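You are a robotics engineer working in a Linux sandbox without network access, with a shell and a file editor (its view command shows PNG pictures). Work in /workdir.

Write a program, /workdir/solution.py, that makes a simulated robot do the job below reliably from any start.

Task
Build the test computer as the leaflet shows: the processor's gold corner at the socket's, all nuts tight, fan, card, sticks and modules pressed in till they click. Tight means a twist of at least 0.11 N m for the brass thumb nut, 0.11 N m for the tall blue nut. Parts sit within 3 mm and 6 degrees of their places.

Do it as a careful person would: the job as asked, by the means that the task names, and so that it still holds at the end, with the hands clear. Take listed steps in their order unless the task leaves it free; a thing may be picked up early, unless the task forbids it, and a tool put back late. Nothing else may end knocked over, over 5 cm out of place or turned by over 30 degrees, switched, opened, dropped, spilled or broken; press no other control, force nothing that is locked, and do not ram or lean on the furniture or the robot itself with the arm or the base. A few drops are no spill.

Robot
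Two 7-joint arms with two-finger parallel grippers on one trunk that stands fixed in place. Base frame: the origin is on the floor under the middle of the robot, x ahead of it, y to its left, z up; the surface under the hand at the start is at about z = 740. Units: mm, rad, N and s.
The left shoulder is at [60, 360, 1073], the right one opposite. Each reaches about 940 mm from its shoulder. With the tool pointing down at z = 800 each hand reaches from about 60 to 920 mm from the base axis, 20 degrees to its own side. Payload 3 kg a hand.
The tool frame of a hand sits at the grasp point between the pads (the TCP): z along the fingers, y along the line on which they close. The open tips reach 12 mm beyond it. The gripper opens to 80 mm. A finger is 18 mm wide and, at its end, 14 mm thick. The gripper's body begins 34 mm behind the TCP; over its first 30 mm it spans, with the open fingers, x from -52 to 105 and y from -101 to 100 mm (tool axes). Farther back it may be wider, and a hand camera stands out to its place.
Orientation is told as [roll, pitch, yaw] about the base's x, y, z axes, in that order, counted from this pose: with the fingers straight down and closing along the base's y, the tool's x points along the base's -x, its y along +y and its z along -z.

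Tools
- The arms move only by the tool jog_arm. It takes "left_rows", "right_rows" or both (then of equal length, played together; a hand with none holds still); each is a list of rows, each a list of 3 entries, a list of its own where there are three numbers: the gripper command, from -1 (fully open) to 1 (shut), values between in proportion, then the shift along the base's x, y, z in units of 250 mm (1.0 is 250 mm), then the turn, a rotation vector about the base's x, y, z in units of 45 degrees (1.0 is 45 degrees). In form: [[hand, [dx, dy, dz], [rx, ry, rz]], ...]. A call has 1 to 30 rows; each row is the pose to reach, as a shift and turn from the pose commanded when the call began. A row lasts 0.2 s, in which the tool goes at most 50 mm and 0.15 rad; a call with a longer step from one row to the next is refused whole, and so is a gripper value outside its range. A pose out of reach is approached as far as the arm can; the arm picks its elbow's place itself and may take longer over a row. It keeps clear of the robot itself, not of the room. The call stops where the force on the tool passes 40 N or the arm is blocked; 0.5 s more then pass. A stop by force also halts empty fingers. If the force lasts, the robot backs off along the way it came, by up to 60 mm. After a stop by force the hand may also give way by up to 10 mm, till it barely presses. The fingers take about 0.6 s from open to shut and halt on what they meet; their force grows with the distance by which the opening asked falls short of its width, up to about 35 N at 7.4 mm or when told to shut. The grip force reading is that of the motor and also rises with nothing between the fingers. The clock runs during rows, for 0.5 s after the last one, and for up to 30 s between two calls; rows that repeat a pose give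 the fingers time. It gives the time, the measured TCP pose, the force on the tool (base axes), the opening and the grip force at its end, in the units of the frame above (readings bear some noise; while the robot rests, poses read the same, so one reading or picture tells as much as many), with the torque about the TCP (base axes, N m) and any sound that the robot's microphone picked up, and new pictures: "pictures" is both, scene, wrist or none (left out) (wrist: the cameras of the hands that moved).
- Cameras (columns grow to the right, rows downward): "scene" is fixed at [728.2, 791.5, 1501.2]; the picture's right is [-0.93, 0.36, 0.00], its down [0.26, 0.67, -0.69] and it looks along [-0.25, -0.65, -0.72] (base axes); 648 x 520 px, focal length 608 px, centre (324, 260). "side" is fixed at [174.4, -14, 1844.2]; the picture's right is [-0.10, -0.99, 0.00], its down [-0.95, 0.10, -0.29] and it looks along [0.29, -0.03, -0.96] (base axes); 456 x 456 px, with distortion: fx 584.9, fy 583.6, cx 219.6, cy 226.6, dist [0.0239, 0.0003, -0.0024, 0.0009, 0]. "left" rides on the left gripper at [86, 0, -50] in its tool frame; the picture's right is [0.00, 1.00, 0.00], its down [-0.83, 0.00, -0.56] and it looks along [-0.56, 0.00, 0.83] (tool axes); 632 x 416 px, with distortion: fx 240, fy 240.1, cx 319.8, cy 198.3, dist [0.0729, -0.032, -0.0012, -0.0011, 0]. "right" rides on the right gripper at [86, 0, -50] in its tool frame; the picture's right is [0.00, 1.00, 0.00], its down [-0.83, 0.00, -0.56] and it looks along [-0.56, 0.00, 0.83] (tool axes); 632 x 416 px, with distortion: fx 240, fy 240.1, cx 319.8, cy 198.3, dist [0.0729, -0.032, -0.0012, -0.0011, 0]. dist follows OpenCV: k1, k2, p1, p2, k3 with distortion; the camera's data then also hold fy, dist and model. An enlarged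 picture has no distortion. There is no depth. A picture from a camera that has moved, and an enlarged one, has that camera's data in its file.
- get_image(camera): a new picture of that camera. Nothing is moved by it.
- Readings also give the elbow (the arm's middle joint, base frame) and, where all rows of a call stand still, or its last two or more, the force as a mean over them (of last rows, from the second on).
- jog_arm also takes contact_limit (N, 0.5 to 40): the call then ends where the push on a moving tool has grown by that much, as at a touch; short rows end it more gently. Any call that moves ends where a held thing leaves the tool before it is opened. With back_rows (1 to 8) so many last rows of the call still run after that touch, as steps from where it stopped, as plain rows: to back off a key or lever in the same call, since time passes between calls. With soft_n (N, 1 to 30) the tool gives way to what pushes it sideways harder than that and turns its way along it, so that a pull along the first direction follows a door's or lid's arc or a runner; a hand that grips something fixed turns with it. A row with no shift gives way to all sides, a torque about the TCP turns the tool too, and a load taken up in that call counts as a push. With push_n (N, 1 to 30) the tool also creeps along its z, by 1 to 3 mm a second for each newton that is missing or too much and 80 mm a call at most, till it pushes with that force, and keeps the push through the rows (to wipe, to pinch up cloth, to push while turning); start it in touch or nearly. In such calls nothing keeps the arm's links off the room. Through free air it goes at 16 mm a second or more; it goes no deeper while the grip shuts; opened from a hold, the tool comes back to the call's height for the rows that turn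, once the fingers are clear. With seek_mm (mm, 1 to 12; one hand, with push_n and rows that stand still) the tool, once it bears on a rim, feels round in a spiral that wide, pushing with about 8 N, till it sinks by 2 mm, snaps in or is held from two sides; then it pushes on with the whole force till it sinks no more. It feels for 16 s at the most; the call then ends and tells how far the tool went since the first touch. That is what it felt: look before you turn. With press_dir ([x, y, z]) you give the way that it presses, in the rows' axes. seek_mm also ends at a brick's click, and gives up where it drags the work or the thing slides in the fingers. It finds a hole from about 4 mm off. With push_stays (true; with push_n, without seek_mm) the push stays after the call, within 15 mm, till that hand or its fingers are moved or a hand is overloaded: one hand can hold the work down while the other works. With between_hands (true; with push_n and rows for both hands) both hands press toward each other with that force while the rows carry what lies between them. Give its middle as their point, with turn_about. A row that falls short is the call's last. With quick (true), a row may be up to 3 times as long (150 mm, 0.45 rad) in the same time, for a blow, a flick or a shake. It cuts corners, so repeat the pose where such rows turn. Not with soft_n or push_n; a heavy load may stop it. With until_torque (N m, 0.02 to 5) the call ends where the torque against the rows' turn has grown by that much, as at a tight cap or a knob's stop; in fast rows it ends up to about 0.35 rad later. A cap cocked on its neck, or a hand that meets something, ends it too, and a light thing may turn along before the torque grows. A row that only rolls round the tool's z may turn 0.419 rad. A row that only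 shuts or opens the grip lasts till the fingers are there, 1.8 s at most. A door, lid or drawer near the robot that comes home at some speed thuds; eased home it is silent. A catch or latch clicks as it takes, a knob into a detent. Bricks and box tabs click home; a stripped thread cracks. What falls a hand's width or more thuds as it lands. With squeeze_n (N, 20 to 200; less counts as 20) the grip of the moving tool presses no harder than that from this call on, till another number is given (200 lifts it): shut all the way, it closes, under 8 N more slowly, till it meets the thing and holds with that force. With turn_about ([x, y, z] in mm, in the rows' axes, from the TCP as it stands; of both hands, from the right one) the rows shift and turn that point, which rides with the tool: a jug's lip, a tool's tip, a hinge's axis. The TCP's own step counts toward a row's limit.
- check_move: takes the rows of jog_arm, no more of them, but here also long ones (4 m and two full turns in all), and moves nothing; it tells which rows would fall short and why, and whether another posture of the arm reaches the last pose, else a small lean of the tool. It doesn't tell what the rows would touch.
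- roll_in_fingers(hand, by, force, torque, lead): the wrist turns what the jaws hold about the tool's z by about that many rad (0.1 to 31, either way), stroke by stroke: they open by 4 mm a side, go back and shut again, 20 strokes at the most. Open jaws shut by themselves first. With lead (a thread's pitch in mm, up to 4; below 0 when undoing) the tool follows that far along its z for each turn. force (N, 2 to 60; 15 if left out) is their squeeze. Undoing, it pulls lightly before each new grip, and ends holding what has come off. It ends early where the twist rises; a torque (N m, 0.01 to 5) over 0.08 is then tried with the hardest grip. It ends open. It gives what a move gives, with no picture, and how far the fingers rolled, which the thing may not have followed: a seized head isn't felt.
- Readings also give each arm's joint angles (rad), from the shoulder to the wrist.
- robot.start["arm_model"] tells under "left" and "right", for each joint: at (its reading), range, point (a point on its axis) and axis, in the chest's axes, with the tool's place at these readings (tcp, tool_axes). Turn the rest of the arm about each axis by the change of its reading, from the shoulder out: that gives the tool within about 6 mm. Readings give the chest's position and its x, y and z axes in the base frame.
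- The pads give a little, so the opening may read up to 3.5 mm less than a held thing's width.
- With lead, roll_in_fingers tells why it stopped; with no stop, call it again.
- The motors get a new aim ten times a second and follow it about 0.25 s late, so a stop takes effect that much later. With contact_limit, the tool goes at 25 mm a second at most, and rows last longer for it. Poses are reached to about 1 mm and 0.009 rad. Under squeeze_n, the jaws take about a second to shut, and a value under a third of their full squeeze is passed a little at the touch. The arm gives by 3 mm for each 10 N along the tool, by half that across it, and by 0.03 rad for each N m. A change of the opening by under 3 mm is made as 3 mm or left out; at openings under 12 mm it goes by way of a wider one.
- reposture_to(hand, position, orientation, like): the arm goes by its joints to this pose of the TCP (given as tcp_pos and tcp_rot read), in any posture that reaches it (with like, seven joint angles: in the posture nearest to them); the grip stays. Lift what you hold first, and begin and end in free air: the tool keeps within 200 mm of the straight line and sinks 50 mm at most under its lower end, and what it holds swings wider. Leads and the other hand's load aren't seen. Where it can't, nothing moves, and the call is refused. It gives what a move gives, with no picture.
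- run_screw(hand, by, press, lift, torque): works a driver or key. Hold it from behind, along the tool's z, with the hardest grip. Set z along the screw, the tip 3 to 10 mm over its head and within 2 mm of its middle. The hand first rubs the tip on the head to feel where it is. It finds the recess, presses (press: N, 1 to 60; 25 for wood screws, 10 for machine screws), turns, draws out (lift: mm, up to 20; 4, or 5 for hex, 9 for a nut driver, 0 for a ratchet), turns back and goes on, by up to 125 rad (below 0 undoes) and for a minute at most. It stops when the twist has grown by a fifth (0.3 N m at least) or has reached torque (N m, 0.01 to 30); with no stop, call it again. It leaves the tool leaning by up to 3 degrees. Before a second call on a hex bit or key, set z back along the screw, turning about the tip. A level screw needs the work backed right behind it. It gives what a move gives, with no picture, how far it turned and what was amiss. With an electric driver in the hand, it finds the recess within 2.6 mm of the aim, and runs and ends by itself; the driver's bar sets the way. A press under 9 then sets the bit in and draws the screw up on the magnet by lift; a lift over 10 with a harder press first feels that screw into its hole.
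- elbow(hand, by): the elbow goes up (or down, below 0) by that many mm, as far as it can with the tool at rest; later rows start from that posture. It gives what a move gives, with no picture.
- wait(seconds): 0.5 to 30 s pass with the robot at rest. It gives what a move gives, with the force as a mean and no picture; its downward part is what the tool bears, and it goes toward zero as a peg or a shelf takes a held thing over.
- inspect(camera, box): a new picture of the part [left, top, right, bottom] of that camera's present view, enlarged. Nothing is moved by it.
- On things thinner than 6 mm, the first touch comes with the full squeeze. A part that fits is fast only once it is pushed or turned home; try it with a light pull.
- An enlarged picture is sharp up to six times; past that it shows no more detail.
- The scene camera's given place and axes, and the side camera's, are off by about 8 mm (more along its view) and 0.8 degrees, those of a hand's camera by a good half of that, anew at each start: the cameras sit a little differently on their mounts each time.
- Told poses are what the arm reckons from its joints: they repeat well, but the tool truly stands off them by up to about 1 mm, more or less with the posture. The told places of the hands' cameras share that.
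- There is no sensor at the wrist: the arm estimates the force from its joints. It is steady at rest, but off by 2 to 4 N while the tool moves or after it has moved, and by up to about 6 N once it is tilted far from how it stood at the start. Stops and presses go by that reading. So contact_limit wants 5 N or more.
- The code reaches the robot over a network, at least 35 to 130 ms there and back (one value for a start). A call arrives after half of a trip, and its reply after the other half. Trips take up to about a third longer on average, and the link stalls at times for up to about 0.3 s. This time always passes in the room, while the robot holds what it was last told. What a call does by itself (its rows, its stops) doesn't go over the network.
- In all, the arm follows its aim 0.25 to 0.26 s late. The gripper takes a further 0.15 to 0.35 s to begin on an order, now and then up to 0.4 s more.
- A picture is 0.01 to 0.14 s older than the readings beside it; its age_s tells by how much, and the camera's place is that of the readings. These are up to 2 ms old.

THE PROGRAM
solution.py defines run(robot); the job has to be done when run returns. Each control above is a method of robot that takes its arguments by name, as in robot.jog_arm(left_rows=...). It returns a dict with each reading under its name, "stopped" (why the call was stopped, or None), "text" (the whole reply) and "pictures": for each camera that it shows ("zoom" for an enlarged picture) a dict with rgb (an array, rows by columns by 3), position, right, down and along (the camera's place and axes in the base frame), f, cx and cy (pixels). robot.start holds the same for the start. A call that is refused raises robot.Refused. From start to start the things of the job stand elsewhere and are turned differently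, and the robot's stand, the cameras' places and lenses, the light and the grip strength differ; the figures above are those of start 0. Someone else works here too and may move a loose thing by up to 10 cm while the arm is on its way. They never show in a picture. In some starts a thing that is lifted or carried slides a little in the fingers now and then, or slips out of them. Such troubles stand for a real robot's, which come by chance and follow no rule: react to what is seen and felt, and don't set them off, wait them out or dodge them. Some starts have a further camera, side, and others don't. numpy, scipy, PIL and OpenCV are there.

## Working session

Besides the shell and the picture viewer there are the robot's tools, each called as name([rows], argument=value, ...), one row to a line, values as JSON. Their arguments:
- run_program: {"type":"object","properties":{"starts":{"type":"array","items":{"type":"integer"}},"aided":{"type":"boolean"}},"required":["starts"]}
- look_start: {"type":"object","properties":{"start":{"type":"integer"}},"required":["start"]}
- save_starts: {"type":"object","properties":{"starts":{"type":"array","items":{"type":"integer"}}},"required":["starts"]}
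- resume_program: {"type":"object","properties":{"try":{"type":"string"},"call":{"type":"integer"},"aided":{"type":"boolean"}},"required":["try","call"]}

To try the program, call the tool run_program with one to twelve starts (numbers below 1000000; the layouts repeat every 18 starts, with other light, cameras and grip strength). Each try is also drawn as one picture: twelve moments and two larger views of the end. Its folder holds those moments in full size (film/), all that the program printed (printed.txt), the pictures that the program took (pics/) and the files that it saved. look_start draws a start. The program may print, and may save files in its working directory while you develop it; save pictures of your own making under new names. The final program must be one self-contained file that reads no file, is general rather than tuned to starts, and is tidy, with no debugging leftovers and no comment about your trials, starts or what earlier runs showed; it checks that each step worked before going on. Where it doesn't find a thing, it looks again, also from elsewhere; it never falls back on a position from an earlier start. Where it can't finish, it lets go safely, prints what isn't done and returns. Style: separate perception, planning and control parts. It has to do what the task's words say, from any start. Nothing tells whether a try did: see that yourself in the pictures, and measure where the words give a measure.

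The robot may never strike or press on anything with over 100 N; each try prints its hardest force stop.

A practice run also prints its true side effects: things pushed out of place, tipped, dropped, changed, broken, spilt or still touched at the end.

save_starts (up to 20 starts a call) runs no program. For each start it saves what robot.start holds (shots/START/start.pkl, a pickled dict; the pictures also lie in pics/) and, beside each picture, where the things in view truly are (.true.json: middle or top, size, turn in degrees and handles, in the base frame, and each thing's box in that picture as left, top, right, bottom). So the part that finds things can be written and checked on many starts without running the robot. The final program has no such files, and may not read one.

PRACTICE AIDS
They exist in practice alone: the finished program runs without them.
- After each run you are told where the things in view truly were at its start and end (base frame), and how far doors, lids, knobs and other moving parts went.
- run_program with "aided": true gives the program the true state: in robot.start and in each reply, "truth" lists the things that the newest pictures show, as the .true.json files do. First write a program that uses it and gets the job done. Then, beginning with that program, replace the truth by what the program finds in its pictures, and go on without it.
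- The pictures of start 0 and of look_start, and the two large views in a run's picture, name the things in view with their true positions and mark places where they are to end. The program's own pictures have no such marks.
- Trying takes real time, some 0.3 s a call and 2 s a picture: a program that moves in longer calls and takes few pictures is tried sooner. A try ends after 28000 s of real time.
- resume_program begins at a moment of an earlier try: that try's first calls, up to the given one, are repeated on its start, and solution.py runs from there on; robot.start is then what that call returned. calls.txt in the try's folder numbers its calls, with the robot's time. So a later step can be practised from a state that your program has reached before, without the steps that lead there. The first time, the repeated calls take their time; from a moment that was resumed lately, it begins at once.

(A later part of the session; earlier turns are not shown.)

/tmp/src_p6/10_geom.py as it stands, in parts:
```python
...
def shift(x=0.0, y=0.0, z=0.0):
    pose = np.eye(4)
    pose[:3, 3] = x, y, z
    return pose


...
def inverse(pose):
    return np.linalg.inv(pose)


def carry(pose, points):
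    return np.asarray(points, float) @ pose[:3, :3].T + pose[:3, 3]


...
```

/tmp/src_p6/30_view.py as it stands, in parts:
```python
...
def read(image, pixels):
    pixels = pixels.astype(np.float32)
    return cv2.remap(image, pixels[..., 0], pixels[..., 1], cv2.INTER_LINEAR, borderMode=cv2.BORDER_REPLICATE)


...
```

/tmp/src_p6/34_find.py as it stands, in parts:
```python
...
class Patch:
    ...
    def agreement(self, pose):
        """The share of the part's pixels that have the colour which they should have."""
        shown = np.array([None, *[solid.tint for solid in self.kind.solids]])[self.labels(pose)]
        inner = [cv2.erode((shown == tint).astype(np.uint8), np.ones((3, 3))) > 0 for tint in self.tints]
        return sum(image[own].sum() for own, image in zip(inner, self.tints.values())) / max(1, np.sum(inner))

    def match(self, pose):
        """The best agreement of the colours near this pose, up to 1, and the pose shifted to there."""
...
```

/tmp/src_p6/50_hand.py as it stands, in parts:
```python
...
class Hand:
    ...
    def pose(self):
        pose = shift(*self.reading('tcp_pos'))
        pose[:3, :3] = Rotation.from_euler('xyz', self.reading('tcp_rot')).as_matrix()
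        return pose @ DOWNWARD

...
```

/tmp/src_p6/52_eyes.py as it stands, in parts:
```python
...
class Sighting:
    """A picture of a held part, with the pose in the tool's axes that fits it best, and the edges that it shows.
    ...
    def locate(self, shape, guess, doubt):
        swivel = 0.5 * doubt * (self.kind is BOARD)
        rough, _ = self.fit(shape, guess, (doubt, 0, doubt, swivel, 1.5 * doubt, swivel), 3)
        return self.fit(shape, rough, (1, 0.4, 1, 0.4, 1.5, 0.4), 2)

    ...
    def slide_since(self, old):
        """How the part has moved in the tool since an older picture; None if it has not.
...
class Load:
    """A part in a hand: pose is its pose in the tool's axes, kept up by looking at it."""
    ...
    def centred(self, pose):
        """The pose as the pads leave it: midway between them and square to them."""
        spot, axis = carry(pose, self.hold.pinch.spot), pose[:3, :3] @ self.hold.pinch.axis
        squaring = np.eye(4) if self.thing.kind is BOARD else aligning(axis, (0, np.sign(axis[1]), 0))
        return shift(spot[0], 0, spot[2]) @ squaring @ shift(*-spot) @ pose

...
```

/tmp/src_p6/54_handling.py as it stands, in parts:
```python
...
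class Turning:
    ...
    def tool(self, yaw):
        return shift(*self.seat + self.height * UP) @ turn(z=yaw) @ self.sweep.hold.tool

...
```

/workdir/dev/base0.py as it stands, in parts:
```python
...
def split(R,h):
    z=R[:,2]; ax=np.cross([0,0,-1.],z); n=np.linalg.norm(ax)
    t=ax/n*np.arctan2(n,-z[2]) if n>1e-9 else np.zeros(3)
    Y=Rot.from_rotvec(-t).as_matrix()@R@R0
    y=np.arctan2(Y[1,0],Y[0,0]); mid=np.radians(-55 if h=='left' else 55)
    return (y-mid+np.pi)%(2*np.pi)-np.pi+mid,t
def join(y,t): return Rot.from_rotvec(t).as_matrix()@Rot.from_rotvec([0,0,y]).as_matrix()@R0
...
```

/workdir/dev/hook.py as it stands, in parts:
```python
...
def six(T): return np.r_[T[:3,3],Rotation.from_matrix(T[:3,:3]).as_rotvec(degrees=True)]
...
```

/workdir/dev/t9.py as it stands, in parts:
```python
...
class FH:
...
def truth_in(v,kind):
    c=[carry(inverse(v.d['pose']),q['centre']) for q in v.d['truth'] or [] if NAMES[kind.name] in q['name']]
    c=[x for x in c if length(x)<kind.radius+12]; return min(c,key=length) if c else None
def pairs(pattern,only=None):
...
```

```bash
cd /workdir; cat dev/t10.py; grep -n "doubtful" src/*.py | cut -c1-170; grep -n "sight" dev/hook.py; grep -hE "height" runs/038_*/log.txt runs/029_*/log.txt runs/028_*/log.txt | python3 -c "
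import sys,re,numpy as np
for l in sys.stdin:
    m=re.match(r'\[\d+\] height (.*?) (-?[\d.]+) xy \[(.*)\]',l)
    if m:
        xy=np.array(m[3].split(),float)
        if np.hypot(*xy)>3.5: print(l.strip())
"
```

```text
__name__='x'; exec(open('/workdir/dev/t9.py').read())
for run,kind,sc,v0,guess,rest,n0 in pairs(sys.argv[1],sys.argv[2:]):
    if kind is not BOARD: guess=shift(y=-carry(guess,kind.middle*(0,0,1))[1])@guess
    old=Sighting(FH(v0),kind,guess,2,sc.screens)
    if old.score<STILL_THERE: print(run[-3:],n0,kind.name,'LOW',round(old.score,2))
    for v,s in rest[:2]:
        new=Sighting(FH(v),kind,old.pose,5); sl=new.slide_since(old)
        a,b=truth_in(v0,kind),truth_in(v,kind); tr='' if a is None or b is None else (b-a).round(0)
        if sl is not None:
            m=carry(old.pose,kind.middle)
            if kind is not BOARD or abs(six(sl)[4]-s[2][4])>0.5: print(run[-3:],n0,s[0],kind.name[:6],(carry(sl,m)-m).round(1),f'r{six(sl)[4]:.1f} | old {s[3]} r{s[2][4]} | true',tr)
            old=new; v0=v
        elif s[3]>3 or (len(tr) and length(tr)>2.5): print(run[-3:],n0,s[0],kind.name[:6],'still | old',s[3],'| true',tr)
src/36_scene.py:12:    A doubtful part may lean on something; looked at from several sides, it may turn out to be askew.
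src/36_scene.py:15:    def __init__(self, kind, pose, doubtful=False):
src/36_scene.py:16:        self.kind, self.pose, self.doubtful, self.askew = kind, pose, doubtful, False
src/52_eyes.py:30:    """Settle from several views whether a doubtful part lies flat or askew; False if it is not there at all."""
src/52_eyes.py:48:    thing.pose, thing.doubtful = tab_sided(views, kind, pose) if kind in UNMARKED else pose, False
src/54_handling.py:69:        """Look at a doubtful part from three sides; False if it is not there."""
src/54_handling.py:122:        before, thing.doubtful = thing.pose, True
src/54_handling.py:144:        thing.doubtful = False
src/60_job.py:77:        doubtful = next((thing for thing in self.scene.loose(kind) if thing.doubtful and kind is not BOARD), None)
src/60_job.py:82:        elif doubtful:
src/60_job.py:83:            self.settle_doubt(doubtful, places)
63:_wrap(Sighting,'__init__',lambda r,b,s,h,k,g,*a:dbg('sight',f'v{_N[0]}',k.name,round(s.score,2),six(s.pose@inverse(g)).round(1)))
[676] height network card -0.6 xy [0.7 3.7]
[123] height spacer 15.1 xy [-11.8 -1.3]
[131] height spacer 19.0 xy [-9.4 -3. ]
[139] height spacer 21.0 xy [-6.1 -4.8]
[167] height spacer 19.7 xy [-9.4 -2.5]
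[175] height spacer 15.0 xy [-11.4 -1.1]
[183] height spacer 19.2 xy [-9.4 -3.8]
[669] height network card 7.7 xy [-11.3 -2.6]
[674] height memory stick 0.7 xy [0. 4.5]
[153] height spacer 17.4 xy [6. 8.7]
[162] height spacer 19.2 xy [3.9 8.9]
[170] height spacer 17.9 xy [6.2 6.6]
[199] height spacer 3.6 xy [-2. 11.5]
[613] height memory stick 5.7 xy [3.1 2.6]
[631] height memory stick 4.8 xy [ 1.6 -5.5]
[719] height network card 5.0 xy [-5.1 -0.3]
[652] height network card 1.9 xy [-5.6 -0.1]
[781] height red module -3.7 xy [-4.2 -1.5]
[929] height yellow module 3.5 xy [-3.6 -0.4]
```

```bash
cd /workdir; cat dev/t9.py; cat > dev/t21.py <<'EOF'
# details of the slide test: t21.py RUNGLOB kind
__name__='x'; exec(open('/workdir/dev/t9.py').read())
for run,kind,sc,v0,guess,rest,n0 in pairs(sys.argv[1],sys.argv[2:]):
    guess=shift(y=-carry(guess,kind.middle*(0,0,1))[1])@guess
    old=Sighting(FH(v0),kind,guess,2,sc.screens)
    m=carry(old.pose,kind.middle)
    def d(p): return f'({(carry(p,kind.middle)-m)[0]:.1f},{(carry(p,kind.middle)-m)[2]:.1f},r{six(p@inverse(old.pose))[4]:.1f})'
    for v,s in rest[:1]:
        new=Sighting(FH(v),kind,old.pose,5)
        near=new.locate(kind.against_board,old.pose,1.5)
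        t=f'{run[-3:]} v{n0}>{s[0]} old {old.score:.2f} new {new.score:.2f}{d(new.pose)} near {near[1]:.2f}{d(near[0])} at {new.agreement(kind.against_board,old.pose):.2f}'
        if old.edges:
            ps=[new.locate(old.edges,g,db)[0] for g,db in ((old.pose,5),(new.pose,1.5),(old.pose,1.5))]
            t+=f' | imprint at {new.agreement(old.edges,old.pose):.2f} '+' '.join(f'{new.agreement(old.edges,p):.2f}{d(p)}' for p in ps)
        a,b=truth_in(v0,kind),truth_in(v,kind)
        print(t,'SLID' if new.slide_since(old) is not None else '','' if a is None or b is None else (b-a).round(0),flush=True)
EOF
(python3 dev/t21.py '038_*' network > /tmp/a.txt 2>&1 &) ; python3 dev/t21.py '02[89]_*' network; cat /tmp/a.txt
```

```text
# replay in-hand sightings: t9.py RUNGLOB [kind]
exec(open('/workdir/dev/lib.py').read())
class FH:
    def __init__(s,v): s.v=v; s.pose=v.d['pose']; s.width=v.d['w']; s.opening=0
    def view(s,*a): return s.v
NAMES={'mainboard':'mainboard','spacer':'spacer','brass nut':'thumb','blue nut':'blue nut','processor':'processor','heat sink':'heat sink','fan':'fan','memory stick':'stick','network card':'card','red module':'red','purple module':'purple','yellow module':'yellow'}
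def groups(folder):
    G=[];new=True
    for l in open(folder+'/log.txt'):
        if 'TRANSFER' in l: new=True
        m=re.match(r'\[\d+\] sight v(\d+) (.*?) ([\d.-]+) \[(.*)\]',l)
        if m:
            if new: G.append((kind_of(m[2]),[])); new=False
            G[-1][1].append([int(m[1]),float(m[3]),np.array(m[4].split(),float),0])
        m=re.match(r'\[\d+\] slid ([\d.]+)',l)
        if m: G[-1][1][-1][3]=float(m[1])
    return G
def truth_in(v,kind):
    c=[carry(inverse(v.d['pose']),q['centre']) for q in v.d['truth'] or [] if NAMES[kind.name] in q['name']]
    c=[x for x in c if length(x)<kind.radius+12]; return min(c,key=length) if c else None
def pairs(pattern,only=None):
    for folder in sorted(glob.glob('/workdir/runs/'+pattern)):
        run=folder.split('/')[-1]
        for kind,S in groups(folder):
            if only and not kind.name.startswith(tuple(only)): continue
            v0=getview(run,S[0][0]); sc=restore(v0.d['state'])
            t=min(sc.loose(kind),key=lambda t:length(t.middle-v0.d['pose'][:3,3]))
            vs=[getview(run,s[0]) for s in S[1:]]
            yield run,kind,sc,v0,inverse(v0.d['pose'])@t.pose,[(v,s) for v,s in zip(vs,S[1:]) if v.d['cam']==v0.d['cam']],S[0][0]
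if __name__=='__main__':
  for run,kind,sc,v0,guess,rest,n0 in pairs(sys.argv[1],sys.argv[2:]):
    s0=Sighting(FH(v0),kind,guess,2,sc.screens); p0=s0.pose if s0.score>STILL_THERE else guess
    im=imprint(s0.view,kind,s0.tool@p0)
    for v,s in rest[:1]:
        if im is None: print(run[-3:],kind.name,'NO IMPRINT'); continue
        T=v.d['pose']; sw=2.5*(kind is BOARD)
        f=lambda g,d,r:(lambda p,s:(inverse(T)@p,s))(*refit([v],[im],T@g,T,d,rounds=r))
        _,h0=f(p0,(0.25,0.25,0.25,0,0,0),1)
        p,_=f(p0,(5,0,5,sw,7.5,sw),3); p,h1=f(p,(1,.4,1,.4,1.5,.4),2); _,h1=f(p,(0.25,0.25,0.25,0,0,0),1)
        ap=np.linalg.norm(carry(p,kind.corners)-carry(p0,kind.corners),axis=1).max()
        a,b=truth_in(v0,kind),truth_in(v,kind)
        tr='' if a is None or b is None else (b-a).round(0)
        if ap>0.8 or s[3] or h0<0.5 or (len(tr) and length(tr)>1.8): print(run[-3:],n0,s[0],kind.name[:6],f'h0 {h0:.2f} h1 {h1:.2f} ap {ap:.1f}',(carry(p,kind.middle)-carry(p0,kind.middle)).round(1),f'r{six(p@inverse(p0))[4]:.1f} | old {s[3]} sc {s[1]} r{s[2][4]} | true',tr)
144 v189>190 old 0.69 new 0.73(0.2,-0.2,r0.4) near 0.73(0.0,-0.2,r0.5) at 0.72 | imprint at 0.88 0.88(-0.2,0.1,r-0.1) 0.88(-0.1,0.0,r-0.1) 0.88(-0.2,0.0,r-0.1)  [0. 0. 0.]
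145 v192>193 old 0.53 new 0.66(-0.9,0.5,r-2.1) near 0.66(-1.0,0.6,r-2.2) at 0.61 | imprint at 0.84 0.87(0.2,-0.1,r0.2) 0.86(-0.3,0.1,r0.0) 0.87(0.2,-0.1,r0.2)  [0. 0. 0.]
146 v184>185 old 0.54 new 0.66(-0.7,1.2,r0.5) near 0.65(-0.6,1.1,r0.7) at 0.61 | imprint at 0.87 0.87(0.0,-0.0,r0.0) 0.87(-0.1,0.0,r-0.0) 0.87(0.0,-0.0,r0.0)  
147 v191>192 old 0.65 new 0.68(-0.1,0.5,r0.0) near 0.68(-0.2,0.6,r0.2) at 0.66 | imprint at 0.77 0.77(0.1,0.0,r0.2) 0.77(0.1,0.0,r0.2) 0.77(0.1,0.0,r0.2)  [ 0. -0. -0.]
148 v179>180 old 0.67 new 0.68(0.4,-0.4,r1.2) near 0.68(0.2,-0.3,r0.9) at 0.67 | imprint at 0.84 0.84(-0.0,-0.0,r-0.0) 0.84(-0.1,0.0,r-0.1) 0.84(-0.0,-0.0,r-0.0)  
149 v185>186 old 0.68 new 0.72(-0.1,-0.0,r-0.3) near 0.72(-0.1,-0.0,r-0.3) at 0.72 | imprint at 0.85 0.86(0.1,-0.1,r-0.0) 0.86(0.1,-0.0,r-0.1) 0.86(0.2,-0.1,r-0.1)  
150 v184>185 old 0.68 new 0.72(0.1,-0.1,r0.7) near 0.72(0.3,-0.2,r1.3) at 0.72 | imprint at 0.86 0.87(-0.4,0.2,r-0.1) 0.86(-0.3,0.2,r0.0) 0.86(-0.4,0.2,r-0.1)  
152 v195>196 old 0.64 new 0.65(0.1,0.1,r1.7) near 0.65(0.1,0.1,r1.6) at 0.63 | imprint at 0.75 0.75(-0.3,0.1,r0.0) 0.74(-0.3,0.1,r0.1) 0.74(-0.2,0.1,r-0.0)  [ 0. -0. -1.]
154 v212>213 old 0.64 new 0.68(-0.5,-0.5,r1.2) near 0.67(-0.7,-0.1,r1.4) at 0.57 | imprint at 0.69 0.83(-0.2,-0.7,r1.3) 0.83(-0.4,-0.7,r1.1) 0.83(-0.3,-0.7,r1.3) SLID 
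159 v185>186 old 0.44 new 0.65(-0.8,0.6,r-1.2) near 0.65(-0.8,0.6,r-1.1) at 0.58 | imprint at 0.85 0.87(0.2,-0.1,r0.2) 0.86(0.1,-0.0,r0.2) 0.87(0.2,-0.1,r0.2)  [-0. -0.  0.]
161 v202>203 old 0.66 new 0.67(-0.1,0.0,r0.7) near 0.67(0.1,-0.0,r0.7) at 0.65 | imprint at 0.84 0.84(-0.2,0.1,r-0.1) 0.84(-0.3,0.1,r-0.1) 0.84(-0.3,0.1,r-0.1)  
165 v201>202 old 0.72 new 0.72(-0.0,-0.1,r-0.1) near 0.72(0.0,-0.1,r0.0) at 0.71 | imprint at 0.82 0.81(0.3,-0.1,r0.3) 0.81(0.3,-0.1,r0.3) 0.81(0.1,-0.1,r0.1)  
170 v189>190 old 0.68 new 0.67(0.1,-0.3,r0.2) near 0.67(0.3,-0.5,r0.5) at 0.66 | imprint at 0.84 0.83(0.1,-0.1,r0.0) 0.83(0.1,-0.1,r-0.0) 0.84(0.2,-0.1,r0.1)  
171 v206>207 old 0.71 new 0.69(0.1,-6.3,r0.9) near 0.66(-3.6,-4.3,r-2.5) at 0.44 | imprint at 0.51 0.56(-4.7,3.7,r0.9) 0.68(-0.7,-6.0,r2.2) 0.72(0.0,-2.0,r-0.4) SLID 
173 v187>188 old 0.70 new 0.73(0.3,-0.1,r1.4) near 0.73(0.3,-0.2,r1.5) at 0.73 | imprint at 0.86 0.87(0.1,-0.0,r0.2) 0.87(0.1,0.0,r0.2) 0.87(0.1,-0.0,r0.2)  
174 v242>243 old 0.54 new 0.70(0.7,1.9,r3.5) near 0.70(0.7,2.0,r2.8) at 0.59 | imprint at 0.85 0.84(-0.0,0.1,r0.1) 0.84(0.1,0.1,r0.3) 0.85(-0.0,0.1,r0.1)  
175 v185>186 old 0.74 new 0.76(-0.1,-0.0,r-0.5) near 0.76(-0.0,-0.0,r-0.2) at 0.75 | imprint at 0.87 0.87(0.2,-0.1,r0.1) 0.87(0.2,-0.1,r0.2) 0.87(0.1,-0.1,r0.1)  
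176 v186>187 old 0.69 new 0.65(0.1,0.0,r0.3) near 0.65(-0.1,0.1,r0.3) at 0.66 | imprint at 0.90 0.90(-0.0,0.0,r0.0) 0.90(-0.0,-0.0,r0.0) 0.90(-0.0,0.0,r0.0)  
178 v188>189 old 0.68 new 0.70(0.1,-0.2,r0.4) near 0.70(0.1,-0.2,r0.3) at 0.70 | imprint at 0.86 0.86(0.1,-0.1,r0.1) 0.86(0.1,-0.1,r0.1) 0.86(0.1,-0.1,r0.1)  
227 v196>197 old 0.65 new 0.69(-1.5,-1.1,r-4.3) near 0.68(-1.5,-1.1,r-3.3) at 0.62 | imprint at 0.71 0.84(-1.0,-1.3,r-3.8) 0.84(-1.3,-1.2,r-4.0) 0.72(0.1,-0.1,r-0.1) SLID 
227 v200>201 old 0.81 new 0.82(0.5,-0.6,r0.1) near 0.82(0.6,-0.2,r0.6) at 0.81 | imprint at 0.84 0.84(0.1,-0.0,r0.0) 0.84(0.1,-0.1,r0.0) 0.84(0.1,-0.0,r0.1)  
228 v233>234 old 0.70 new 0.71(0.4,-0.3,r1.6) near 0.70(0.3,-0.3,r1.2) at 0.70 | imprint at 0.86 0.87(0.1,-0.1,r0.1) 0.87(0.2,-0.1,r0.1) 0.87(0.1,-0.1,r0.1)  
229 v196>197 old 0.70 new 0.68(-0.1,-0.1,r0.7) near 0.69(0.1,-0.2,r0.9) at 0.67 | imprint at 0.86 0.86(0.0,0.0,r0.1) 0.86(0.0,-0.0,r0.1) 0.86(0.0,0.0,r0.1)  
230 v184>185 old 0.62 new 0.66(-0.5,0.2,r-0.4) near 0.65(-0.5,0.2,r-0.3) at 0.66 | imprint at 0.84 0.85(0.1,-0.1,r-0.1) 0.84(0.0,-0.0,r-0.1) 0.84(0.0,-0.0,r-0.1)  
231 v196>197 old 0.69 new 0.68(0.0,-0.1,r-0.1) near 0.68(0.0,-0.1,r-0.1) at 0.68 | imprint at 0.89 0.89(0.0,-0.0,r0.0) 0.89(0.0,-0.0,r0.0) 0.89(-0.0,0.0,r0.1)  
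232 v195>196 old 0.65 new 0.72(0.3,-0.3,r0.6) near 0.71(0.3,-0.3,r0.6) at 0.71 | imprint at 0.87 0.87(0.2,-0.1,r0.1) 0.88(0.2,-0.1,r0.1) 0.88(0.2,-0.1,r0.1)  
233 v226>227 old 0.39 new 0.61(-0.6,0.5,r-0.7) near 0.61(-1.0,0.7,r-0.2) at 0.54 | imprint at 0.87 0.87(-0.1,0.0,r-0.0) 0.86(0.0,-0.1,r0.0) 0.87(-0.1,0.0,r-0.0)  
234 v233>234 old 0.70 new 0.70(0.2,-0.5,r-0.1) near 0.70(0.2,-0.5,r-0.1) at 0.70 | imprint at 0.85 0.85(0.1,-0.0,r0.1) 0.85(0.1,-0.0,r0.1) 0.86(0.1,-0.0,r0.1)  
234 v249>250 old 0.66 new 0.70(0.0,-0.0,r0.1) near 0.70(0.0,-0.0,r0.1) at 0.70 | imprint at 0.76 0.76(-0.1,0.0,r-0.1) 0.76(-0.1,0.0,r-0.1) 0.76(-0.1,0.0,r-0.0)  
234 v253>254 old 0.24 new 0.45(-0.3,14.2,r0.3) near 0.33(-0.5,0.1,r0.1) at 0.33 | imprint at 0.81 0.81(-0.0,0.0,r0.1) 0.35(-0.3,12.9,r1.7) 0.81(-0.0,0.0,r0.1)  
235 v206>207 old 0.68 new 0.69(0.1,-0.1,r0.5) near 0.69(0.1,-0.1,r0.5) at 0.67 | imprint at 0.86 0.87(-0.0,0.0,r0.1) 0.87(-0.0,0.0,r0.1) 0.87(-0.0,0.0,r0.1)  
236 v243>244 old 0.60 new 0.65(-0.6,0.3,r-1.2) near 0.65(-0.6,0.3,r-1.1) at 0.63 | imprint at 0.83 0.84(0.1,-0.0,r0.1) 0.84(-0.2,0.1,r-0.0) 0.84(-0.1,0.1,r0.1)  
237 v233>234 old 0.67 new 0.68(0.2,-0.4,r0.7) near 0.69(0.3,-0.5,r0.9) at 0.68 | imprint at 0.81 0.80(-0.1,0.0,r0.1) 0.80(-0.2,0.0,r0.1) 0.79(-0.1,0.0,r0.2)  
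238 v196>197 old 0.60 new 0.72(0.6,-0.4,r0.2) near 0.72(0.5,-0.4,r0.2) at 0.70 | imprint at 0.72 0.72(0.0,-0.0,r0.1) 0.72(0.0,-0.0,r0.1) 0.72(0.0,-0.0,r0.1)  
238 v199>200 old 0.44 new 0.57(0.7,6.8,r7.9) near 0.43(-1.0,0.6,r-0.1) at 0.43 | imprint at 0.82 0.83(0.0,0.0,r0.0) 0.48(-1.2,1.8,r3.0) 0.82(-0.0,0.0,r0.0)  
```

```bash
cd /workdir; sed -n 1,100p dev/hook.py; sed -n 74,80p dev/lib.py; sed -n 1,236p src/30_view.py
```

```text
# ---- development hooks (not part of the final program) ----
import pickle as _pk, os as _os, time as _time, sys as _sys, json as _json
np.set_printoptions(precision=2,suppress=True,linewidth=200)
cv2.setNumThreads(1)
_LOG=open('log.txt','a',buffering=1); _N=[0,0]; _os.makedirs('views',exist_ok=True); _T0=_time.time()
def dbg(*a): print(' '.join(' '.join(map(str,(f'[{_N[1]}]',*a))).split()),file=_LOG)
def six(T): return np.r_[T[:3,3],Rotation.from_matrix(T[:3,:3]).as_rotvec(degrees=True)]
def tl(T): return f'({T[0,3]:.0f},{T[1,3]:.0f},{T[2,3]:.0f} y{heading(T[:3,1])-90:.0f} p{np.degrees(np.arcsin(np.clip(T[2,0],-1,1))):.0f})'
_call=Link.call; _S=['left']; _G={}
def _logged(self,control,**kw):
    try: r=_call(self,control,**kw)
    except Trouble as e: dbg('REFUSED',e); raise
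    _N[1]+=1; _G['link']=self
    if control not in('inspect','wait'):
        side=kw.get('hand') or ('left' if 'left_rows' in kw else 'right' if 'right_rows' in kw else _S[0]); _S[0]=side
        o={k:v for k,v in kw.items() if not k.endswith('rows') and k not in('pictures','hand','press_dir')}
        rows=kw.get(side+'_rows')
        extra=[l for l in r['text'].split('\n') if l.strip() and 'joints allow' not in l and not l.startswith(('time_s','left_','right_','chest','truth'))]
        if side+'_tcp_pos' in r:
            x=' | '.join(extra)
            for u,w in(('the force on the tool changed by as much as was asked','TOUCH'),("; the commanded pose now lies on the row's line, as far along as the tool got",''),('; the commanded pose is now the measured one',''),(' (left hand)',''),(' (right hand)',''),('stopped in ',''),('tool went since the first touch','went'),('it sank and bears again, or is held from two sides','SANK/HELD')): x=x.replace(u,w)
            f=lambda v,n=1:' '.join(f'{t:.{n}f}' for t in v)
            print(f'[{_N[1]}]',side[0],'' if rows else control,f'{len(rows)}r g{40*(1-rows[-1][0]):.0f}' if rows else '',' '.join(f'{k[:7]}={v}' for k,v in o.items()),'>',f(r[side+'_tcp_pos']),'|',f(np.degrees(r[side+'_tcp_rot'])),'| F',f(r[side+'_ft_force'],0),'T',f(r[side+'_wrist_torque'],2),'w',r[side+'_grip_width'],'E',f(r[side+'_elbow'][1:],0),x[:400],file=_LOG)
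    return r
Link.call=_logged
_snap=Hand.snap
def _kept(self,points=None):
    p=_snap(self,points); _N[0]+=1
    f=_sys._getframe(2); tag=f.f_code.co_name
    if tag.startswith('<') or tag=='view': tag=f.f_back.f_code.co_name
    d={k:p[k] for k in('f','cx','cy','position','right','down','along')}
    sc=_G.get('scene')
    d.update(png=cv2.imencode('.jpg',p['rgb'],[1,97,cv2.IMWRITE_JPEG_SAMPLING_FACTOR,cv2.IMWRITE_JPEG_SAMPLING_FACTOR_444])[1],cam=self.side,pose=self.pose,mount=self.mount,balance=self.balance,w=self.width,tag=tag,call=_N[1],truth=self.link.readings.get('truth'),state=sc and _state(sc))
    _pk.dump(d,open(f'views/{_N[0]:03d}.pkl','wb'))
    return p
Hand.snap=_kept
_PL=[FRAME_PLACE]+[p for ps in STEPS for p in ps]
def _state(sc): return dict(tray=sc.tray,leaflet=_G['leaflet'],seen=np.packbits(sc.seen),flags=[(t.doubtful,t.askew) for t in sc.things],upset=[k.name for k in sc.upset],things=[(t.kind.name,t.pose,_PL.index(t.place) if t.place else None,t.done) for t in sc.things])
def _restore(d):
    sc=Scene(d['tray'],d.get('leaflet',d['tray']@BEHIND_FRAME)); sc.seen=np.unpackbits(d['seen'])[:len(sc.seen)]>0
    for n,pose,pl,done in d['things']:
        t=Thing(next(k for k in KINDS if k.name==n),pose); t.place=None if pl is None else _PL[pl]; t.done=done; sc.things.append(t)
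    for t,f in zip(sc.things,d.get('flags',[])): t.doubtful,t.askew=f
    sc.upset={k for k in KINDS if k.name in d.get('upset',[])}
    return sc
def _wrap(owner,name,after,before=None):
    get=(lambda:owner[name]) if isinstance(owner,dict) else (lambda:getattr(owner,name)); f=get()
    def g(*a,**k):
        b=before(*a,**k) if before else None
        r=f(*a,**k); after(r,b,*a,**k); return r
    owner.__setitem__(name,g) if isinstance(owner,dict) else setattr(owner,name,g)
_g=globals(); _nop=lambda *a,**k:None
_wrap(Scene,'__init__',lambda r,b,s,tray,lf:(_G.update(scene=s,leaflet=lf),dbg('tray',six(tray),'leaflet',six(inverse(tray@BEHIND_FRAME)@lf))))
_wrap(Hand,'calibrate',lambda r,b,h:dbg('calib',h.side,round(r,2),six(inverse(CAMERA_MOUNT)@h.mount),h.balance))
_wrap(_g,'identify',lambda r,b,v,kind,*a:dbg('id',f'v{_N[0]}',kind.name,round(r[0],2),r[1][:3,3].round(1),'yaw',round(heading(r[1][:3,1])-90),'tilt',round(angle_between(r[1][:3,2],UP))))
_wrap(_g,'judge',lambda r,b,*a:_G.update(merit=r[0]))
_wrap(_g,'fit_shape',lambda r,b,*a,**k:_G.update(score=r[1]))
_wrap(_g,'find_again',lambda r,b,h,sc,t:dbg('again',f'v{_N[0]}',t.kind.name,r,round(_G['merit'],2),'d',(t.pose-b)[:3,3].round(1),turn_between(b,t.pose).round(1)),lambda h,sc,t:t.pose)
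_wrap(_g,'measure_build',lambda r,b,h,sc,*a:dbg('build',f'v{_N[0]}',r,round(_G['score'],2),six(sc.base.pose),'d',(sc.base.pose-b)[:2,3]),lambda h,sc,*a:sc.base.pose)
_wrap(_g,'measure_seated',lambda r,b,h,sc,t,*a:dbg('seated',f'v{_N[0]}',t.kind.name,round(r[0],2),six(inverse(min(alike(t.kind,sc.pose_of(t.place)),key=lambda p:length(turn_between(p,r[1]))))@r[1]).round(1)))
_wrap(Sighting,'__init__',lambda r,b,s,h,k,g,*a:dbg('sight',f'v{_N[0]}',k.name,round(s.score,2),six(s.pose@inverse(g)).round(1)))
_wrap(Load,'update',lambda r,b,s,*a:r>0.01 and dbg('slid',round(r,1)))
_wrap(Handling,'height',lambda r,b,s,load,goal:dbg('height',load.thing.kind.name,round(r,1),'xy',((load.hand.pose@load.pose)-goal)[:2,3].round(1)))
_wrap(_g,'identify_askew',lambda r,b,v,kind,*a:dbg('askew',f'v{_N[0]}',kind.name,round(r[0],2),six(r[1]).round(1)))
_wrap(_g,'resolve',lambda r,b,v,sc,t:dbg('resolve',t.kind.name,r,'ASKEW' if t.askew else 'flat',t.middle.round(1),'tilt',round(angle_between(t.pose[:3,2],UP)),'true',[(q['centre'],q['tilt']) for q in _G['link'].readings.get('truth') or [] if length(q['centre']-t.middle)<20]))
_wrap(Turning,'slips',lambda r,b,*a:dbg('proof',r))
_wrap(_g,'find_build',lambda r,b,h,sc:dbg('find_build',r,six(sc.base.pose)))
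_wrap(Setting,'sweep',lambda r,b,*a:dbg('sweep',round(r.cost,1),r.side,r.hold and r.hold.tool[2,3],r.first and round(r.first),r.last and round(r.last)))
def _tr(s,t): dbg('TRANSFER DRAG ASIDE',t.thing.kind.name,t.pick.side,round(t.cost,1),tl(t.pick.tool),'->',tl(t.put.tool)) if t.hold is None else dbg('TRANSFER',t.thing.kind.name,t.pick.side,round(t.cost,1),tl(t.pick.tool),'->',tl(t.put.tool),'PLACE' if t.place else 'ASIDE','ROUGH'*t.hold.pinch.rough,'HANDOVER'*bool(t.handover),t.hold.tool[:3,3].round(1))
_wrap(Handling,'carry_out',_nop,_tr)
def _adv(job,places):
    dbg('==',places[0].kind.name,len(places),f"sim {job.handling.link.readings['time_s']:.0f} real {_time.time()-_T0:.0f} cpu {_time.process_time():.0f}")
    _pk.dump(dict(scene=_state(job.scene),hands={s:(h.mount,h.balance,h.opening,h.aim) for s,h in job.hands.items()},busy=job.planner.busy_side,leads=[(l.kind.name,l.spot,l.count) for l in job.scene.leads],
      start={k:v for k,v in job.handling.link.robot.start.items() if k in('arm_model','chest position')},lens={s:h.lens for s,h in job.hands.items()} if not _os.path.exists('states') else None),
      open((_os.makedirs('states',exist_ok=True) or 'states')+f'/{_N[1]:04d}.pkl','wb'))
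_wrap(Job,'advance',_nop,_adv)
_wrap(Job,'recover',_nop,lambda j,t:dbg('TROUBLE',t))
_CFG=_json.load(open('/workdir/dev/cfg.json')); _run=run
def run(robot):
    if not _CFG.get('try'):
        if _CFG.get('stop'): STEPS[_CFG['stop']-1:]=[]
        _run(robot)
        if 'scene' in _G: _pk.dump(_state(_G['scene']),open('end.pkl','wb'))
        dbg('END',f"sim {_G['link'].readings['time_s']:.0f} real {_time.time()-_T0:.0f} cpu {_time.process_time():.0f}"); return
    import glob
    folder=glob.glob(f"/workdir/runs/{_CFG['try']}")[0]; files=sorted(glob.glob(folder+'/states/*.pkl'))
    first=_pk.load(open(files[0],'rb')); d=_pk.load(open(f"{folder}/states/{_CFG['call']:04d}.pkl",'rb'))
    robot.start={**first['start'],**robot.start,'pictures':first['lens']}
    link=Link(robot); hands={s:Hand(link,s) for s in('left','right')}
    for s,h in hands.items(): h.mount,h.balance,h.opening,h.aim=d['hands'][s]
    job=Job(link,hands,_restore(d['scene'])); job.planner.busy_side=d['busy']; job.scene.leads=[Lead(next(k for k in KINDS if k.name==n),p,c) for n,p,c in d.get('leads',[])]
    if _CFG.get('stop'): STEPS[_CFG['stop']-1:]=[]
    try:
        for places in STEPS: job.take_step(places)
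    except Trouble as e: print('Stopped',e)
    job.finish()
def getview(run,n):
    d=pickle.load(open(glob.glob(f'/workdir/runs/{run}')[0]+f'/views/{n:03d}.pkl','rb')); d['rgb']=cv2.imdecode(d['png'],1)
    v=View(d,d['pose']@d['mount'],d['balance'],[(finger_solids(d['w'])+HAND_BODY[:1],d['pose'])]); v.d=d; return v
def allviews(run,tag=None):
    n=len(glob.glob(glob.glob(f'/workdir/runs/{run}')[0]+'/views/*.pkl')); V=[getview(run,i+1) for i in range(n)]
    return [v for v in V if tag is None or v.d['tag']==tag]
def show(v,scale=1,gamma=0.7): return overlay(v,[],scale,gamma)
# ---------------------------------------------------------------------------
# Perception: pictures and the fitting of shapes to their edges
# ---------------------------------------------------------------------------

# Hue, its tolerance and the least saturation of each colour that things have.
HUES = {'teal': (184, 16, 0.22), 'orange': (22, 11, 0.45), 'gold': (59, 26, 0.48),
        'red': (1, 10, 0.4), 'blue': (219, 16, 0.3), 'purple': (270, 24, 0.24),
        'green': (128, 34, 0.18), 'tan': (38, 12, 0.2)}


def ramp(values, start, end):
    return np.clip((values - start) / (end - start), 0, 1)


class View:
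    """A picture without distortion, taken from a known place."""

    def __init__(self, picture, camera, balance=(1.0, 1.0, 1.0), blockers=()):
        self.rgb = picture['rgb'].astype(np.float32) * np.float32(balance)
        self.focal = picture['f']
        self.centre = np.array([picture['cx'], picture['cy']]) - 0.5
        self.camera = camera
        self.eye = camera[:3, 3]
        self.blockers = list(blockers)
        self._tints = {}

    def behind(self, blockers):
        """The same view with more things in its way."""
        other = copy.copy(self)
        other.blockers = self.blockers + list(blockers)
        return other

    def project(self, points):
        local = (np.asarray(points, float) - self.eye) @ self.camera[:3, :3]
        depth = np.maximum(local[..., 2:], 1.0)
        return local[..., :2] / depth * self.focal + self.centre

    def inside(self, pixels, border=0.0):
        size = np.array(self.rgb.shape[1::-1]) - 1
        return np.all((pixels >= border) & (pixels <= size - border), -1)

    def on_level(self, pixels, height):
        """Where the rays of these pixels meet a level plane."""
        flat = (np.asarray(pixels, float) - self.centre) / self.focal
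        rays = np.concatenate([flat, np.ones_like(flat[..., :1])], -1) @ self.camera[:3, :3].T
        return self.eye + rays * (height - self.eye[2]) / np.minimum(rays[..., 2:], -1e-3)

    def hidden(self, points, margin=0.5):
        """Which points lie behind the things that stand in this view's way."""
        covered = np.zeros(len(points), bool)
        for solids, pose in self.blockers:
            back = inverse(pose)
            eye, local = carry(back, self.eye), carry(back, points)
            ways = unit(local - eye)
            for solid in solids:
                toward = solid.middle - eye
                near = (ways @ toward) ** 2 > toward @ toward - (solid.radius + 2 * margin) ** 2
                if near.any() and not solid.flat and solid.distance(eye) > margin:
                    covered[near] |= solid.hides(eye, local[near], margin)
        return covered

    def tint(self, name):
        """How well each pixel has the named colour, from 0 to 1."""
        if name not in self._tints:
            if 'hsv' not in self._tints:
                self._tints['hsv'] = cv2.split(cv2.cvtColor(cv2.GaussianBlur(self.rgb, (0, 0), 0.7),
                                                            cv2.COLOR_RGB2HSV))
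            hue, saturation, value = self._tints['hsv']
            if name in HUES:
                middle, tolerance, least = HUES[name]
                fit = (ramp(np.abs(wrap(hue - middle)), tolerance + 4, tolerance - 4)
                       * ramp(saturation, least - 0.07, least + 0.07) * ramp(value, 14, 30))
            elif name == 'dark':
                fit = ramp(value, 130, 20) * (1 - self.tint('teal') * ramp(value, 30, 55))
            elif name == 'light':
                fit = ramp(value, 40, 190) * ramp(saturation, 0.45, 0.2)
            else:
                fit = ramp(saturation * value / (value + 20), 0.27, 0.13)
            self._tints[name] = fit.astype(np.float32)
        return self._tints[name]


def read(image, pixels):
    pixels = pixels.astype(np.float32)
    return cv2.remap(image, pixels[..., 0], pixels[..., 1], cv2.INTER_LINEAR, borderMode=cv2.BORDER_REPLICATE)


def edge_points(solids, pose, view, most=500):
    """Points on a shape's visible edges: place, outward way in the picture, tint and solid.

    An edge with the shape's own colour on both sides is left out.
    """
    eye = carry(inverse(pose), view.eye)
    shown = [(index, solid, *solid.edges_from(eye)) for index, solid in enumerate(solids) if solid.show != 'none']
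    starts, ends, outline = (np.concatenate([entry[k] for entry in shown]) for k in (2, 3, 4))
    owner = np.concatenate([np.full(len(entry[2]), entry[0]) for entry in shown])
    first, last = view.project(carry(pose, starts)), view.project(carry(pose, ends))
    reach = np.r_[0, np.cumsum(np.minimum(np.linalg.norm(last - first, axis=1), 800))]
    step = max(2.5, reach[-1] / (1.6 * most))
    marks = np.arange(step / 2, reach[-1], step)
    edge = np.searchsorted(reach, marks) - 1
    share = (marks - reach[edge]) / (reach[edge + 1] - reach[edge])
    points = starts[edge] + (ends - starts)[edge] * share[:, None]
    world = carry(pose, points)
    pixels = view.project(world)
    keep = view.inside(pixels, 3) & ~view.hidden(world)
    for solid in solids:
        if not solid.flat:
            keep &= ~solid.hides(eye, points, -0.04)
    edge, points, pixels = edge[keep], points[keep], pixels[keep]
    normals = unit((last - first)[edge] @ [[0, 1], [-1, 0]])
    middles = view.project(carry(pose, [solid.middle for solid in solids]))[owner[edge]]
    normals *= np.where(np.sum(normals * (pixels - middles), 1) < 0, -1, 1)[:, None]
    tints = np.array([solid.tint or '' for solid in solids])[owner[edge]]
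    tints = np.where(outline[edge], tints, '')
    beside = points + 0.6 * normals @ (pose[:3, :3].T @ view.camera[:3, :2]).T
    keep = np.ones(len(points), bool)
    for solid in solids:
        own = tints == solid.tint
        if own.any() and not solid.flat:
            keep[own] &= ~solid.hides(eye, 2 * beside[own] - eye, 0.0)
    return points[keep], normals[keep], tints[keep], owner[edge][keep]


class Evidence:
    """The picture's edge strength along the normals of a shape's edge points."""

    def __init__(self, solids, pose, view, reach, most):
        self.view = view
        self.points, self.normals, tints, self.owner = edge_points(solids, pose, view, most)
        self.pixels = view.project(carry(pose, self.points))
        self.scale = view.focal / max(length(carry(pose, self.points.mean(0)) - view.eye), 1.0) if len(tints) else 1.0
        self.step = max(0.75, reach * self.scale / 22)
        self.offsets = np.arange(-24, 25) * self.step
        self.strength = np.zeros((len(tints), len(self.offsets)), np.float32)
        if not len(tints):
            return
        lines = self.pixels[:, None] + self.normals[:, None] * self.offsets[:, None]
        across = self.normals[:, None, ::-1] * [1, -1] * 1.2 * self.step
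        image = cv2.GaussianBlur(view.rgb, (0, 0), 0.75 * self.step + 0.2)
        colours = (read(image, lines) + read(image, lines + across) + read(image, lines - across)) / 3
        self.slope = np.linalg.norm(np.gradient(colours, axis=1), axis=2) * view.inside(lines)
        contrast = self.slope / np.sqrt(colours.mean(2) + 15)
        self.strength = contrast ** 2 / (contrast ** 2 + 0.45 ** 2)
        gap = self.normals[:, None] * max(2.5, 1.5 * self.step)
        for name in set(tints) - {''}:
            own = tints == name
            change = read(view.tint(name), (lines - gap)[own]) - read(view.tint(name), (lines + gap)[own])
            self.strength[own] *= ramp(change, -0.02, 0.3)
        self.strength[tints == ''] *= 0.6
        self.best = np.where(tints == '', 0.6, 1.0)

    def moved(self, pose):
        """How far each point has gone along its normal at this pose, in pixels."""
        return np.sum((self.view.project(carry(pose, self.points)) - self.pixels) * self.normals, 1)

    def rates(self, pose, basis):
        """Pixels of travel along the normals for each unit of each free motion."""
        here = self.moved(pose)
        return np.stack([(self.moved(nudged(pose, way * 0.01)) - here) / 0.01 for way in basis], 1)

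    def nearest(self, pose, width):
        """For each point the way to the likeliest edge near it, and that edge's strength."""
        slope, rows = self.slope, np.arange(len(self.points))
        peak = np.zeros_like(slope, bool)
        peak[:, 1:-1] = (slope[:, 1:-1] >= slope[:, :-2]) & (slope[:, 1:-1] > slope[:, 2:])
        away = self.offsets - self.moved(pose)[:, None]
        merit = peak * self.strength * slope ** 0.3 * np.exp(-0.5 * (away / width) ** 2)
        index = np.clip(merit.argmax(1), 1, len(self.offsets) - 2)
        before, at, after = (slope[rows, index + k] for k in (-1, 0, 1))
        fine = np.clip(0.5 * (before - after) / np.minimum(before - 2 * at + after, -1e-6), -0.5, 0.5)
        return away[rows, index] + fine * self.step, self.strength[rows, index] * peak[rows, index]


def nudged(pose, motion):
    """The pose after a small shift and turn in its own axes."""
    return pose @ shift(*motion[:3]) @ turn(*motion[3:])


def search_pose(proofs, pose, basis):
    """The mix of free motions that brings most edge points onto edges."""
    random = np.random.default_rng(1)
    rates = np.vstack([proof.rates(pose, basis) / proof.step for proof in proofs]).astype(np.float32)
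    strength = np.vstack([proof.strength for proof in proofs])
    rows = np.arange(len(rates)) * strength.shape[1]
    seeds = np.zeros((1, len(basis)))
    for spread, blur, count in ((0.55, 1.6, 1500), (0.16, 1.1, 700), (0.05, 0.7, 400)):
        table = cv2.GaussianBlur(strength, (9, 1), blur)
        table[:, [0, -1]] = 0
        trials = seeds[random.integers(len(seeds), size=count)] + random.normal(0, spread, (count, len(basis)))
        trials = np.vstack([seeds, trials]).astype(np.float32)
        columns = np.clip(trials @ rates.T + 24.5, 0, 48).astype(np.int32)
        scores = table.ravel()[columns + rows].mean(1) - 0.004 * np.sum(trials ** 2, 1)
        seeds = trials[np.argsort(-scores)[:8]]
    return nudged(pose, seeds[0] @ basis)


def settle_pose(proofs, pose, basis, widths):
    """Robust least squares onto the nearest edges; also gives the share of edges that were met."""
    rates = np.vstack([proof.rates(pose, basis) / proof.step for proof in proofs])
    total = np.zeros(len(basis))
    for width in widths:
        found = [proof.nearest(pose, width * proof.step) for proof in proofs]
        error = np.concatenate([way / proof.step for (way, _), proof in zip(found, proofs)])
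        strength = np.concatenate([merit for _, merit in found])
        weight = strength / (1 + (error / width) ** 2) ** 2
        stiffness = rates.T @ (rates * weight[:, None]) + 25 * np.eye(len(basis))
        change = np.linalg.solve(stiffness, rates.T @ (weight * error) - 25 * total)
        total += change
        pose = nudged(pose, change @ basis)
    met = strength * np.exp(-0.5 * (error / 2.0) ** 2)
    return pose, float(met.sum() / sum(proof.best.sum() for proof in proofs))


def fit_shape(sights, pose, doubt, rounds=3, most=500):
    """Fit a shape to pictures, from a guess.

    sights pairs each view with the solids that it shows; doubt gives how far the guess may be
    off along and about the shape's own axes (0 holds it). Gives the pose and a score up to 1.
    """
    basis = np.diag(np.array(doubt, float))[np.array(doubt) > 0]
    size = max(length(solid.middle) + solid.radius for solid in sights[0][1] if solid.show != 'none')
    reach = 1.2 * max(doubt[:3]) + np.radians(max(doubt[3:])) * size * 0.8
    score = 0.0
    for stage in range(rounds):
        shrink = 0.3 ** stage
        proofs = [Evidence(solids, pose, view, reach * shrink, most) for view, solids in sights]
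        proofs = [proof for proof in proofs if len(proof.points) > 5]
        if not proofs:
            return pose, 0.0
        if stage == 0 or (stage == 1 and max(proof.step for proof in proofs) > 0.9):
            pose = search_pose(proofs, pose, basis * shrink)
        pose, score = settle_pose(proofs, pose, basis, (2.0, 1.5, 1.2, 1.0, 1.0))
    return pose, score
```

```bash
cd /workdir; ls runs/038_start234/pics | sed -n '460,480p'; cat > dev/t22.py <<'EOF'
__name__='x'; exec(open('/workdir/dev/t9.py').read())
class H: pass
for run,kind,sc,v0,guess,rest,n0 in pairs(sys.argv[1],sys.argv[2:]):
    L=H(); L.hold=H(); L.hold.pinch=kind.pinches[0]; L.thing=H(); L.thing.kind=kind
    guess=Load.centred(L,guess)
    old=Sighting(FH(v0),kind,guess,2,sc.screens); print(six(old.pose@inverse(guess)).round(1), carry(inverse(old.tool@old.pose),v0.eye), len(old.edges[0].starts) if old.edges else 0)
    m=carry(old.pose,kind.middle)
    def d(p): return f'({(carry(p,kind.middle)-m)[0]:.1f},{(carry(p,kind.middle)-m)[2]:.1f},r{six(p@inverse(old.pose))[4]:.1f})'
    for v,s in rest[:1]:
        new=Sighting(FH(v),kind,old.pose,5)
        near=new.locate(kind.against_board,old.pose,1.5)
        t=f'{run[-3:]} v{n0}>{s[0]} old {old.score:.2f} new {new.score:.2f}{d(new.pose)} near {near[1]:.2f}{d(near[0])} at {new.agreement(kind.against_board,old.pose):.2f}'
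        if old.edges:
            ps=[new.locate(old.edges,g,db)[0] for g,db in ((old.pose,5),(new.pose,1.5),(old.pose,1.5))]
            t+=f' | imprint at {new.agreement(old.edges,old.pose):.2f} '+' '.join(f'{new.agreement(old.edges,p):.2f}{d(p)}' for p in ps)
        print(t,'SLID' if new.slide_since(old) is not None else '',s,flush=True)
EOF
python3 dev/t22.py '038_start23[0247]' network
```

```text
792_zoom.png
796_zoom.json
796_zoom.png
801_zoom.json
801_zoom.png
805_zoom.json
805_zoom.png
806_zoom.json
806_zoom.png
807_zoom.json
807_zoom.png
814_zoom.json
814_zoom.png
817_zoom.json
817_zoom.png
822_zoom.json
822_zoom.png
827_zoom.json
827_zoom.png
830_zoom.json
830_zoom.png
[-0.5 -0.1  0.8 -0.3  0.2 -0.1] [-96.8    4.45  97.39] 331
230 v184>185 old 0.63 new 0.66(-0.2,0.0,r0.1) near 0.65(-0.2,0.0,r0.0) at 0.65 | imprint at 0.85 0.85(-0.0,-0.0,r-0.0) 0.85(-0.0,-0.0,r-0.1) 0.85(0.0,-0.0,r-0.0)  [185, 0.58, array([-3.5, -0.1,  0.8,  0.2, -0.8,  0.3]), 2.7]
[-1.2  0.1  1.3 -0.5  0.3  0. ] [-88.66  -1.13  98.77] 358
232 v195>196 old 0.67 new 0.72(0.0,-0.1,r-0.1) near 0.72(-0.2,0.0,r-0.6) at 0.71 | imprint at 0.87 0.88(-0.1,0.0,r-0.0) 0.88(0.0,0.0,r0.0) 0.88(-0.1,0.0,r-0.0)  [196, 0.68, array([ 0.8, -0.3,  2.2,  0.5, -9.7,  0.3]), 0]
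[-1.6  0.1  2.1 -0.3  0.2  0.1] [-80.13  -1.22 101.13] 394
234 v233>234 old 0.70 new 0.72(-0.1,-0.3,r-0.9) near 0.72(-0.0,-0.1,r0.1) at 0.71 | imprint at 0.86 0.86(-0.1,0.0,r0.0) 0.86(-0.1,0.0,r0.0) 0.86(0.0,-0.0,r0.0)  [234, 0.57, array([-3.5, -0.9,  8.6,  0.5, -9.5,  0.2]), 7.8]
[ 0.  0.  0. -0.  0. -0.] [-59.62   1.37 126.62] 363
234 v249>250 old 0.15 new 0.15(0.0,0.0,r0.0) near 0.15(0.3,1.4,r0.8) at 0.13 | imprint at 0.73 0.73(-0.2,0.1,r-0.0) 0.73(-0.1,0.1,r-0.0) 0.73(-0.1,0.1,r-0.0)  [250, 0.7, array([-0.1,  0.1,  0.2,  0. ,  0.1, -0.1]), 0]
[-0.  0.  0.  0. -0.  0.] [-14.81  -1.37 131.07] 325
234 v253>254 old 0.14 new 0.10(0.0,0.0,r-0.0) near 0.11(-0.8,1.5,r0.1) at 0.07 | imprint at 0.74 0.63(4.1,-0.6,r7.0) 0.74(-0.0,0.1,r0.1) 0.74(-0.0,0.1,r0.1)  [254, 0.69, array([ 0.1, -0.1,  0.1, -0.1,  0.1, -0. ]), 0]
[-0.3  0.1  0.2 -0.5 -1.1  0. ] [-83.14   0.23 102.16] 371
237 v233>234 old 0.66 new 0.68(-0.2,0.4,r1.2) near 0.69(-0.2,0.4,r1.2) at 0.67 | imprint at 0.78 0.78(-0.1,0.0,r0.1) 0.77(-0.1,0.0,r0.1) 0.77(-0.1,0.0,r0.1)  [234, 0.64, array([-0.4, -0.2,  0.8,  0.1, -3.8, -0. ]), 0]
```

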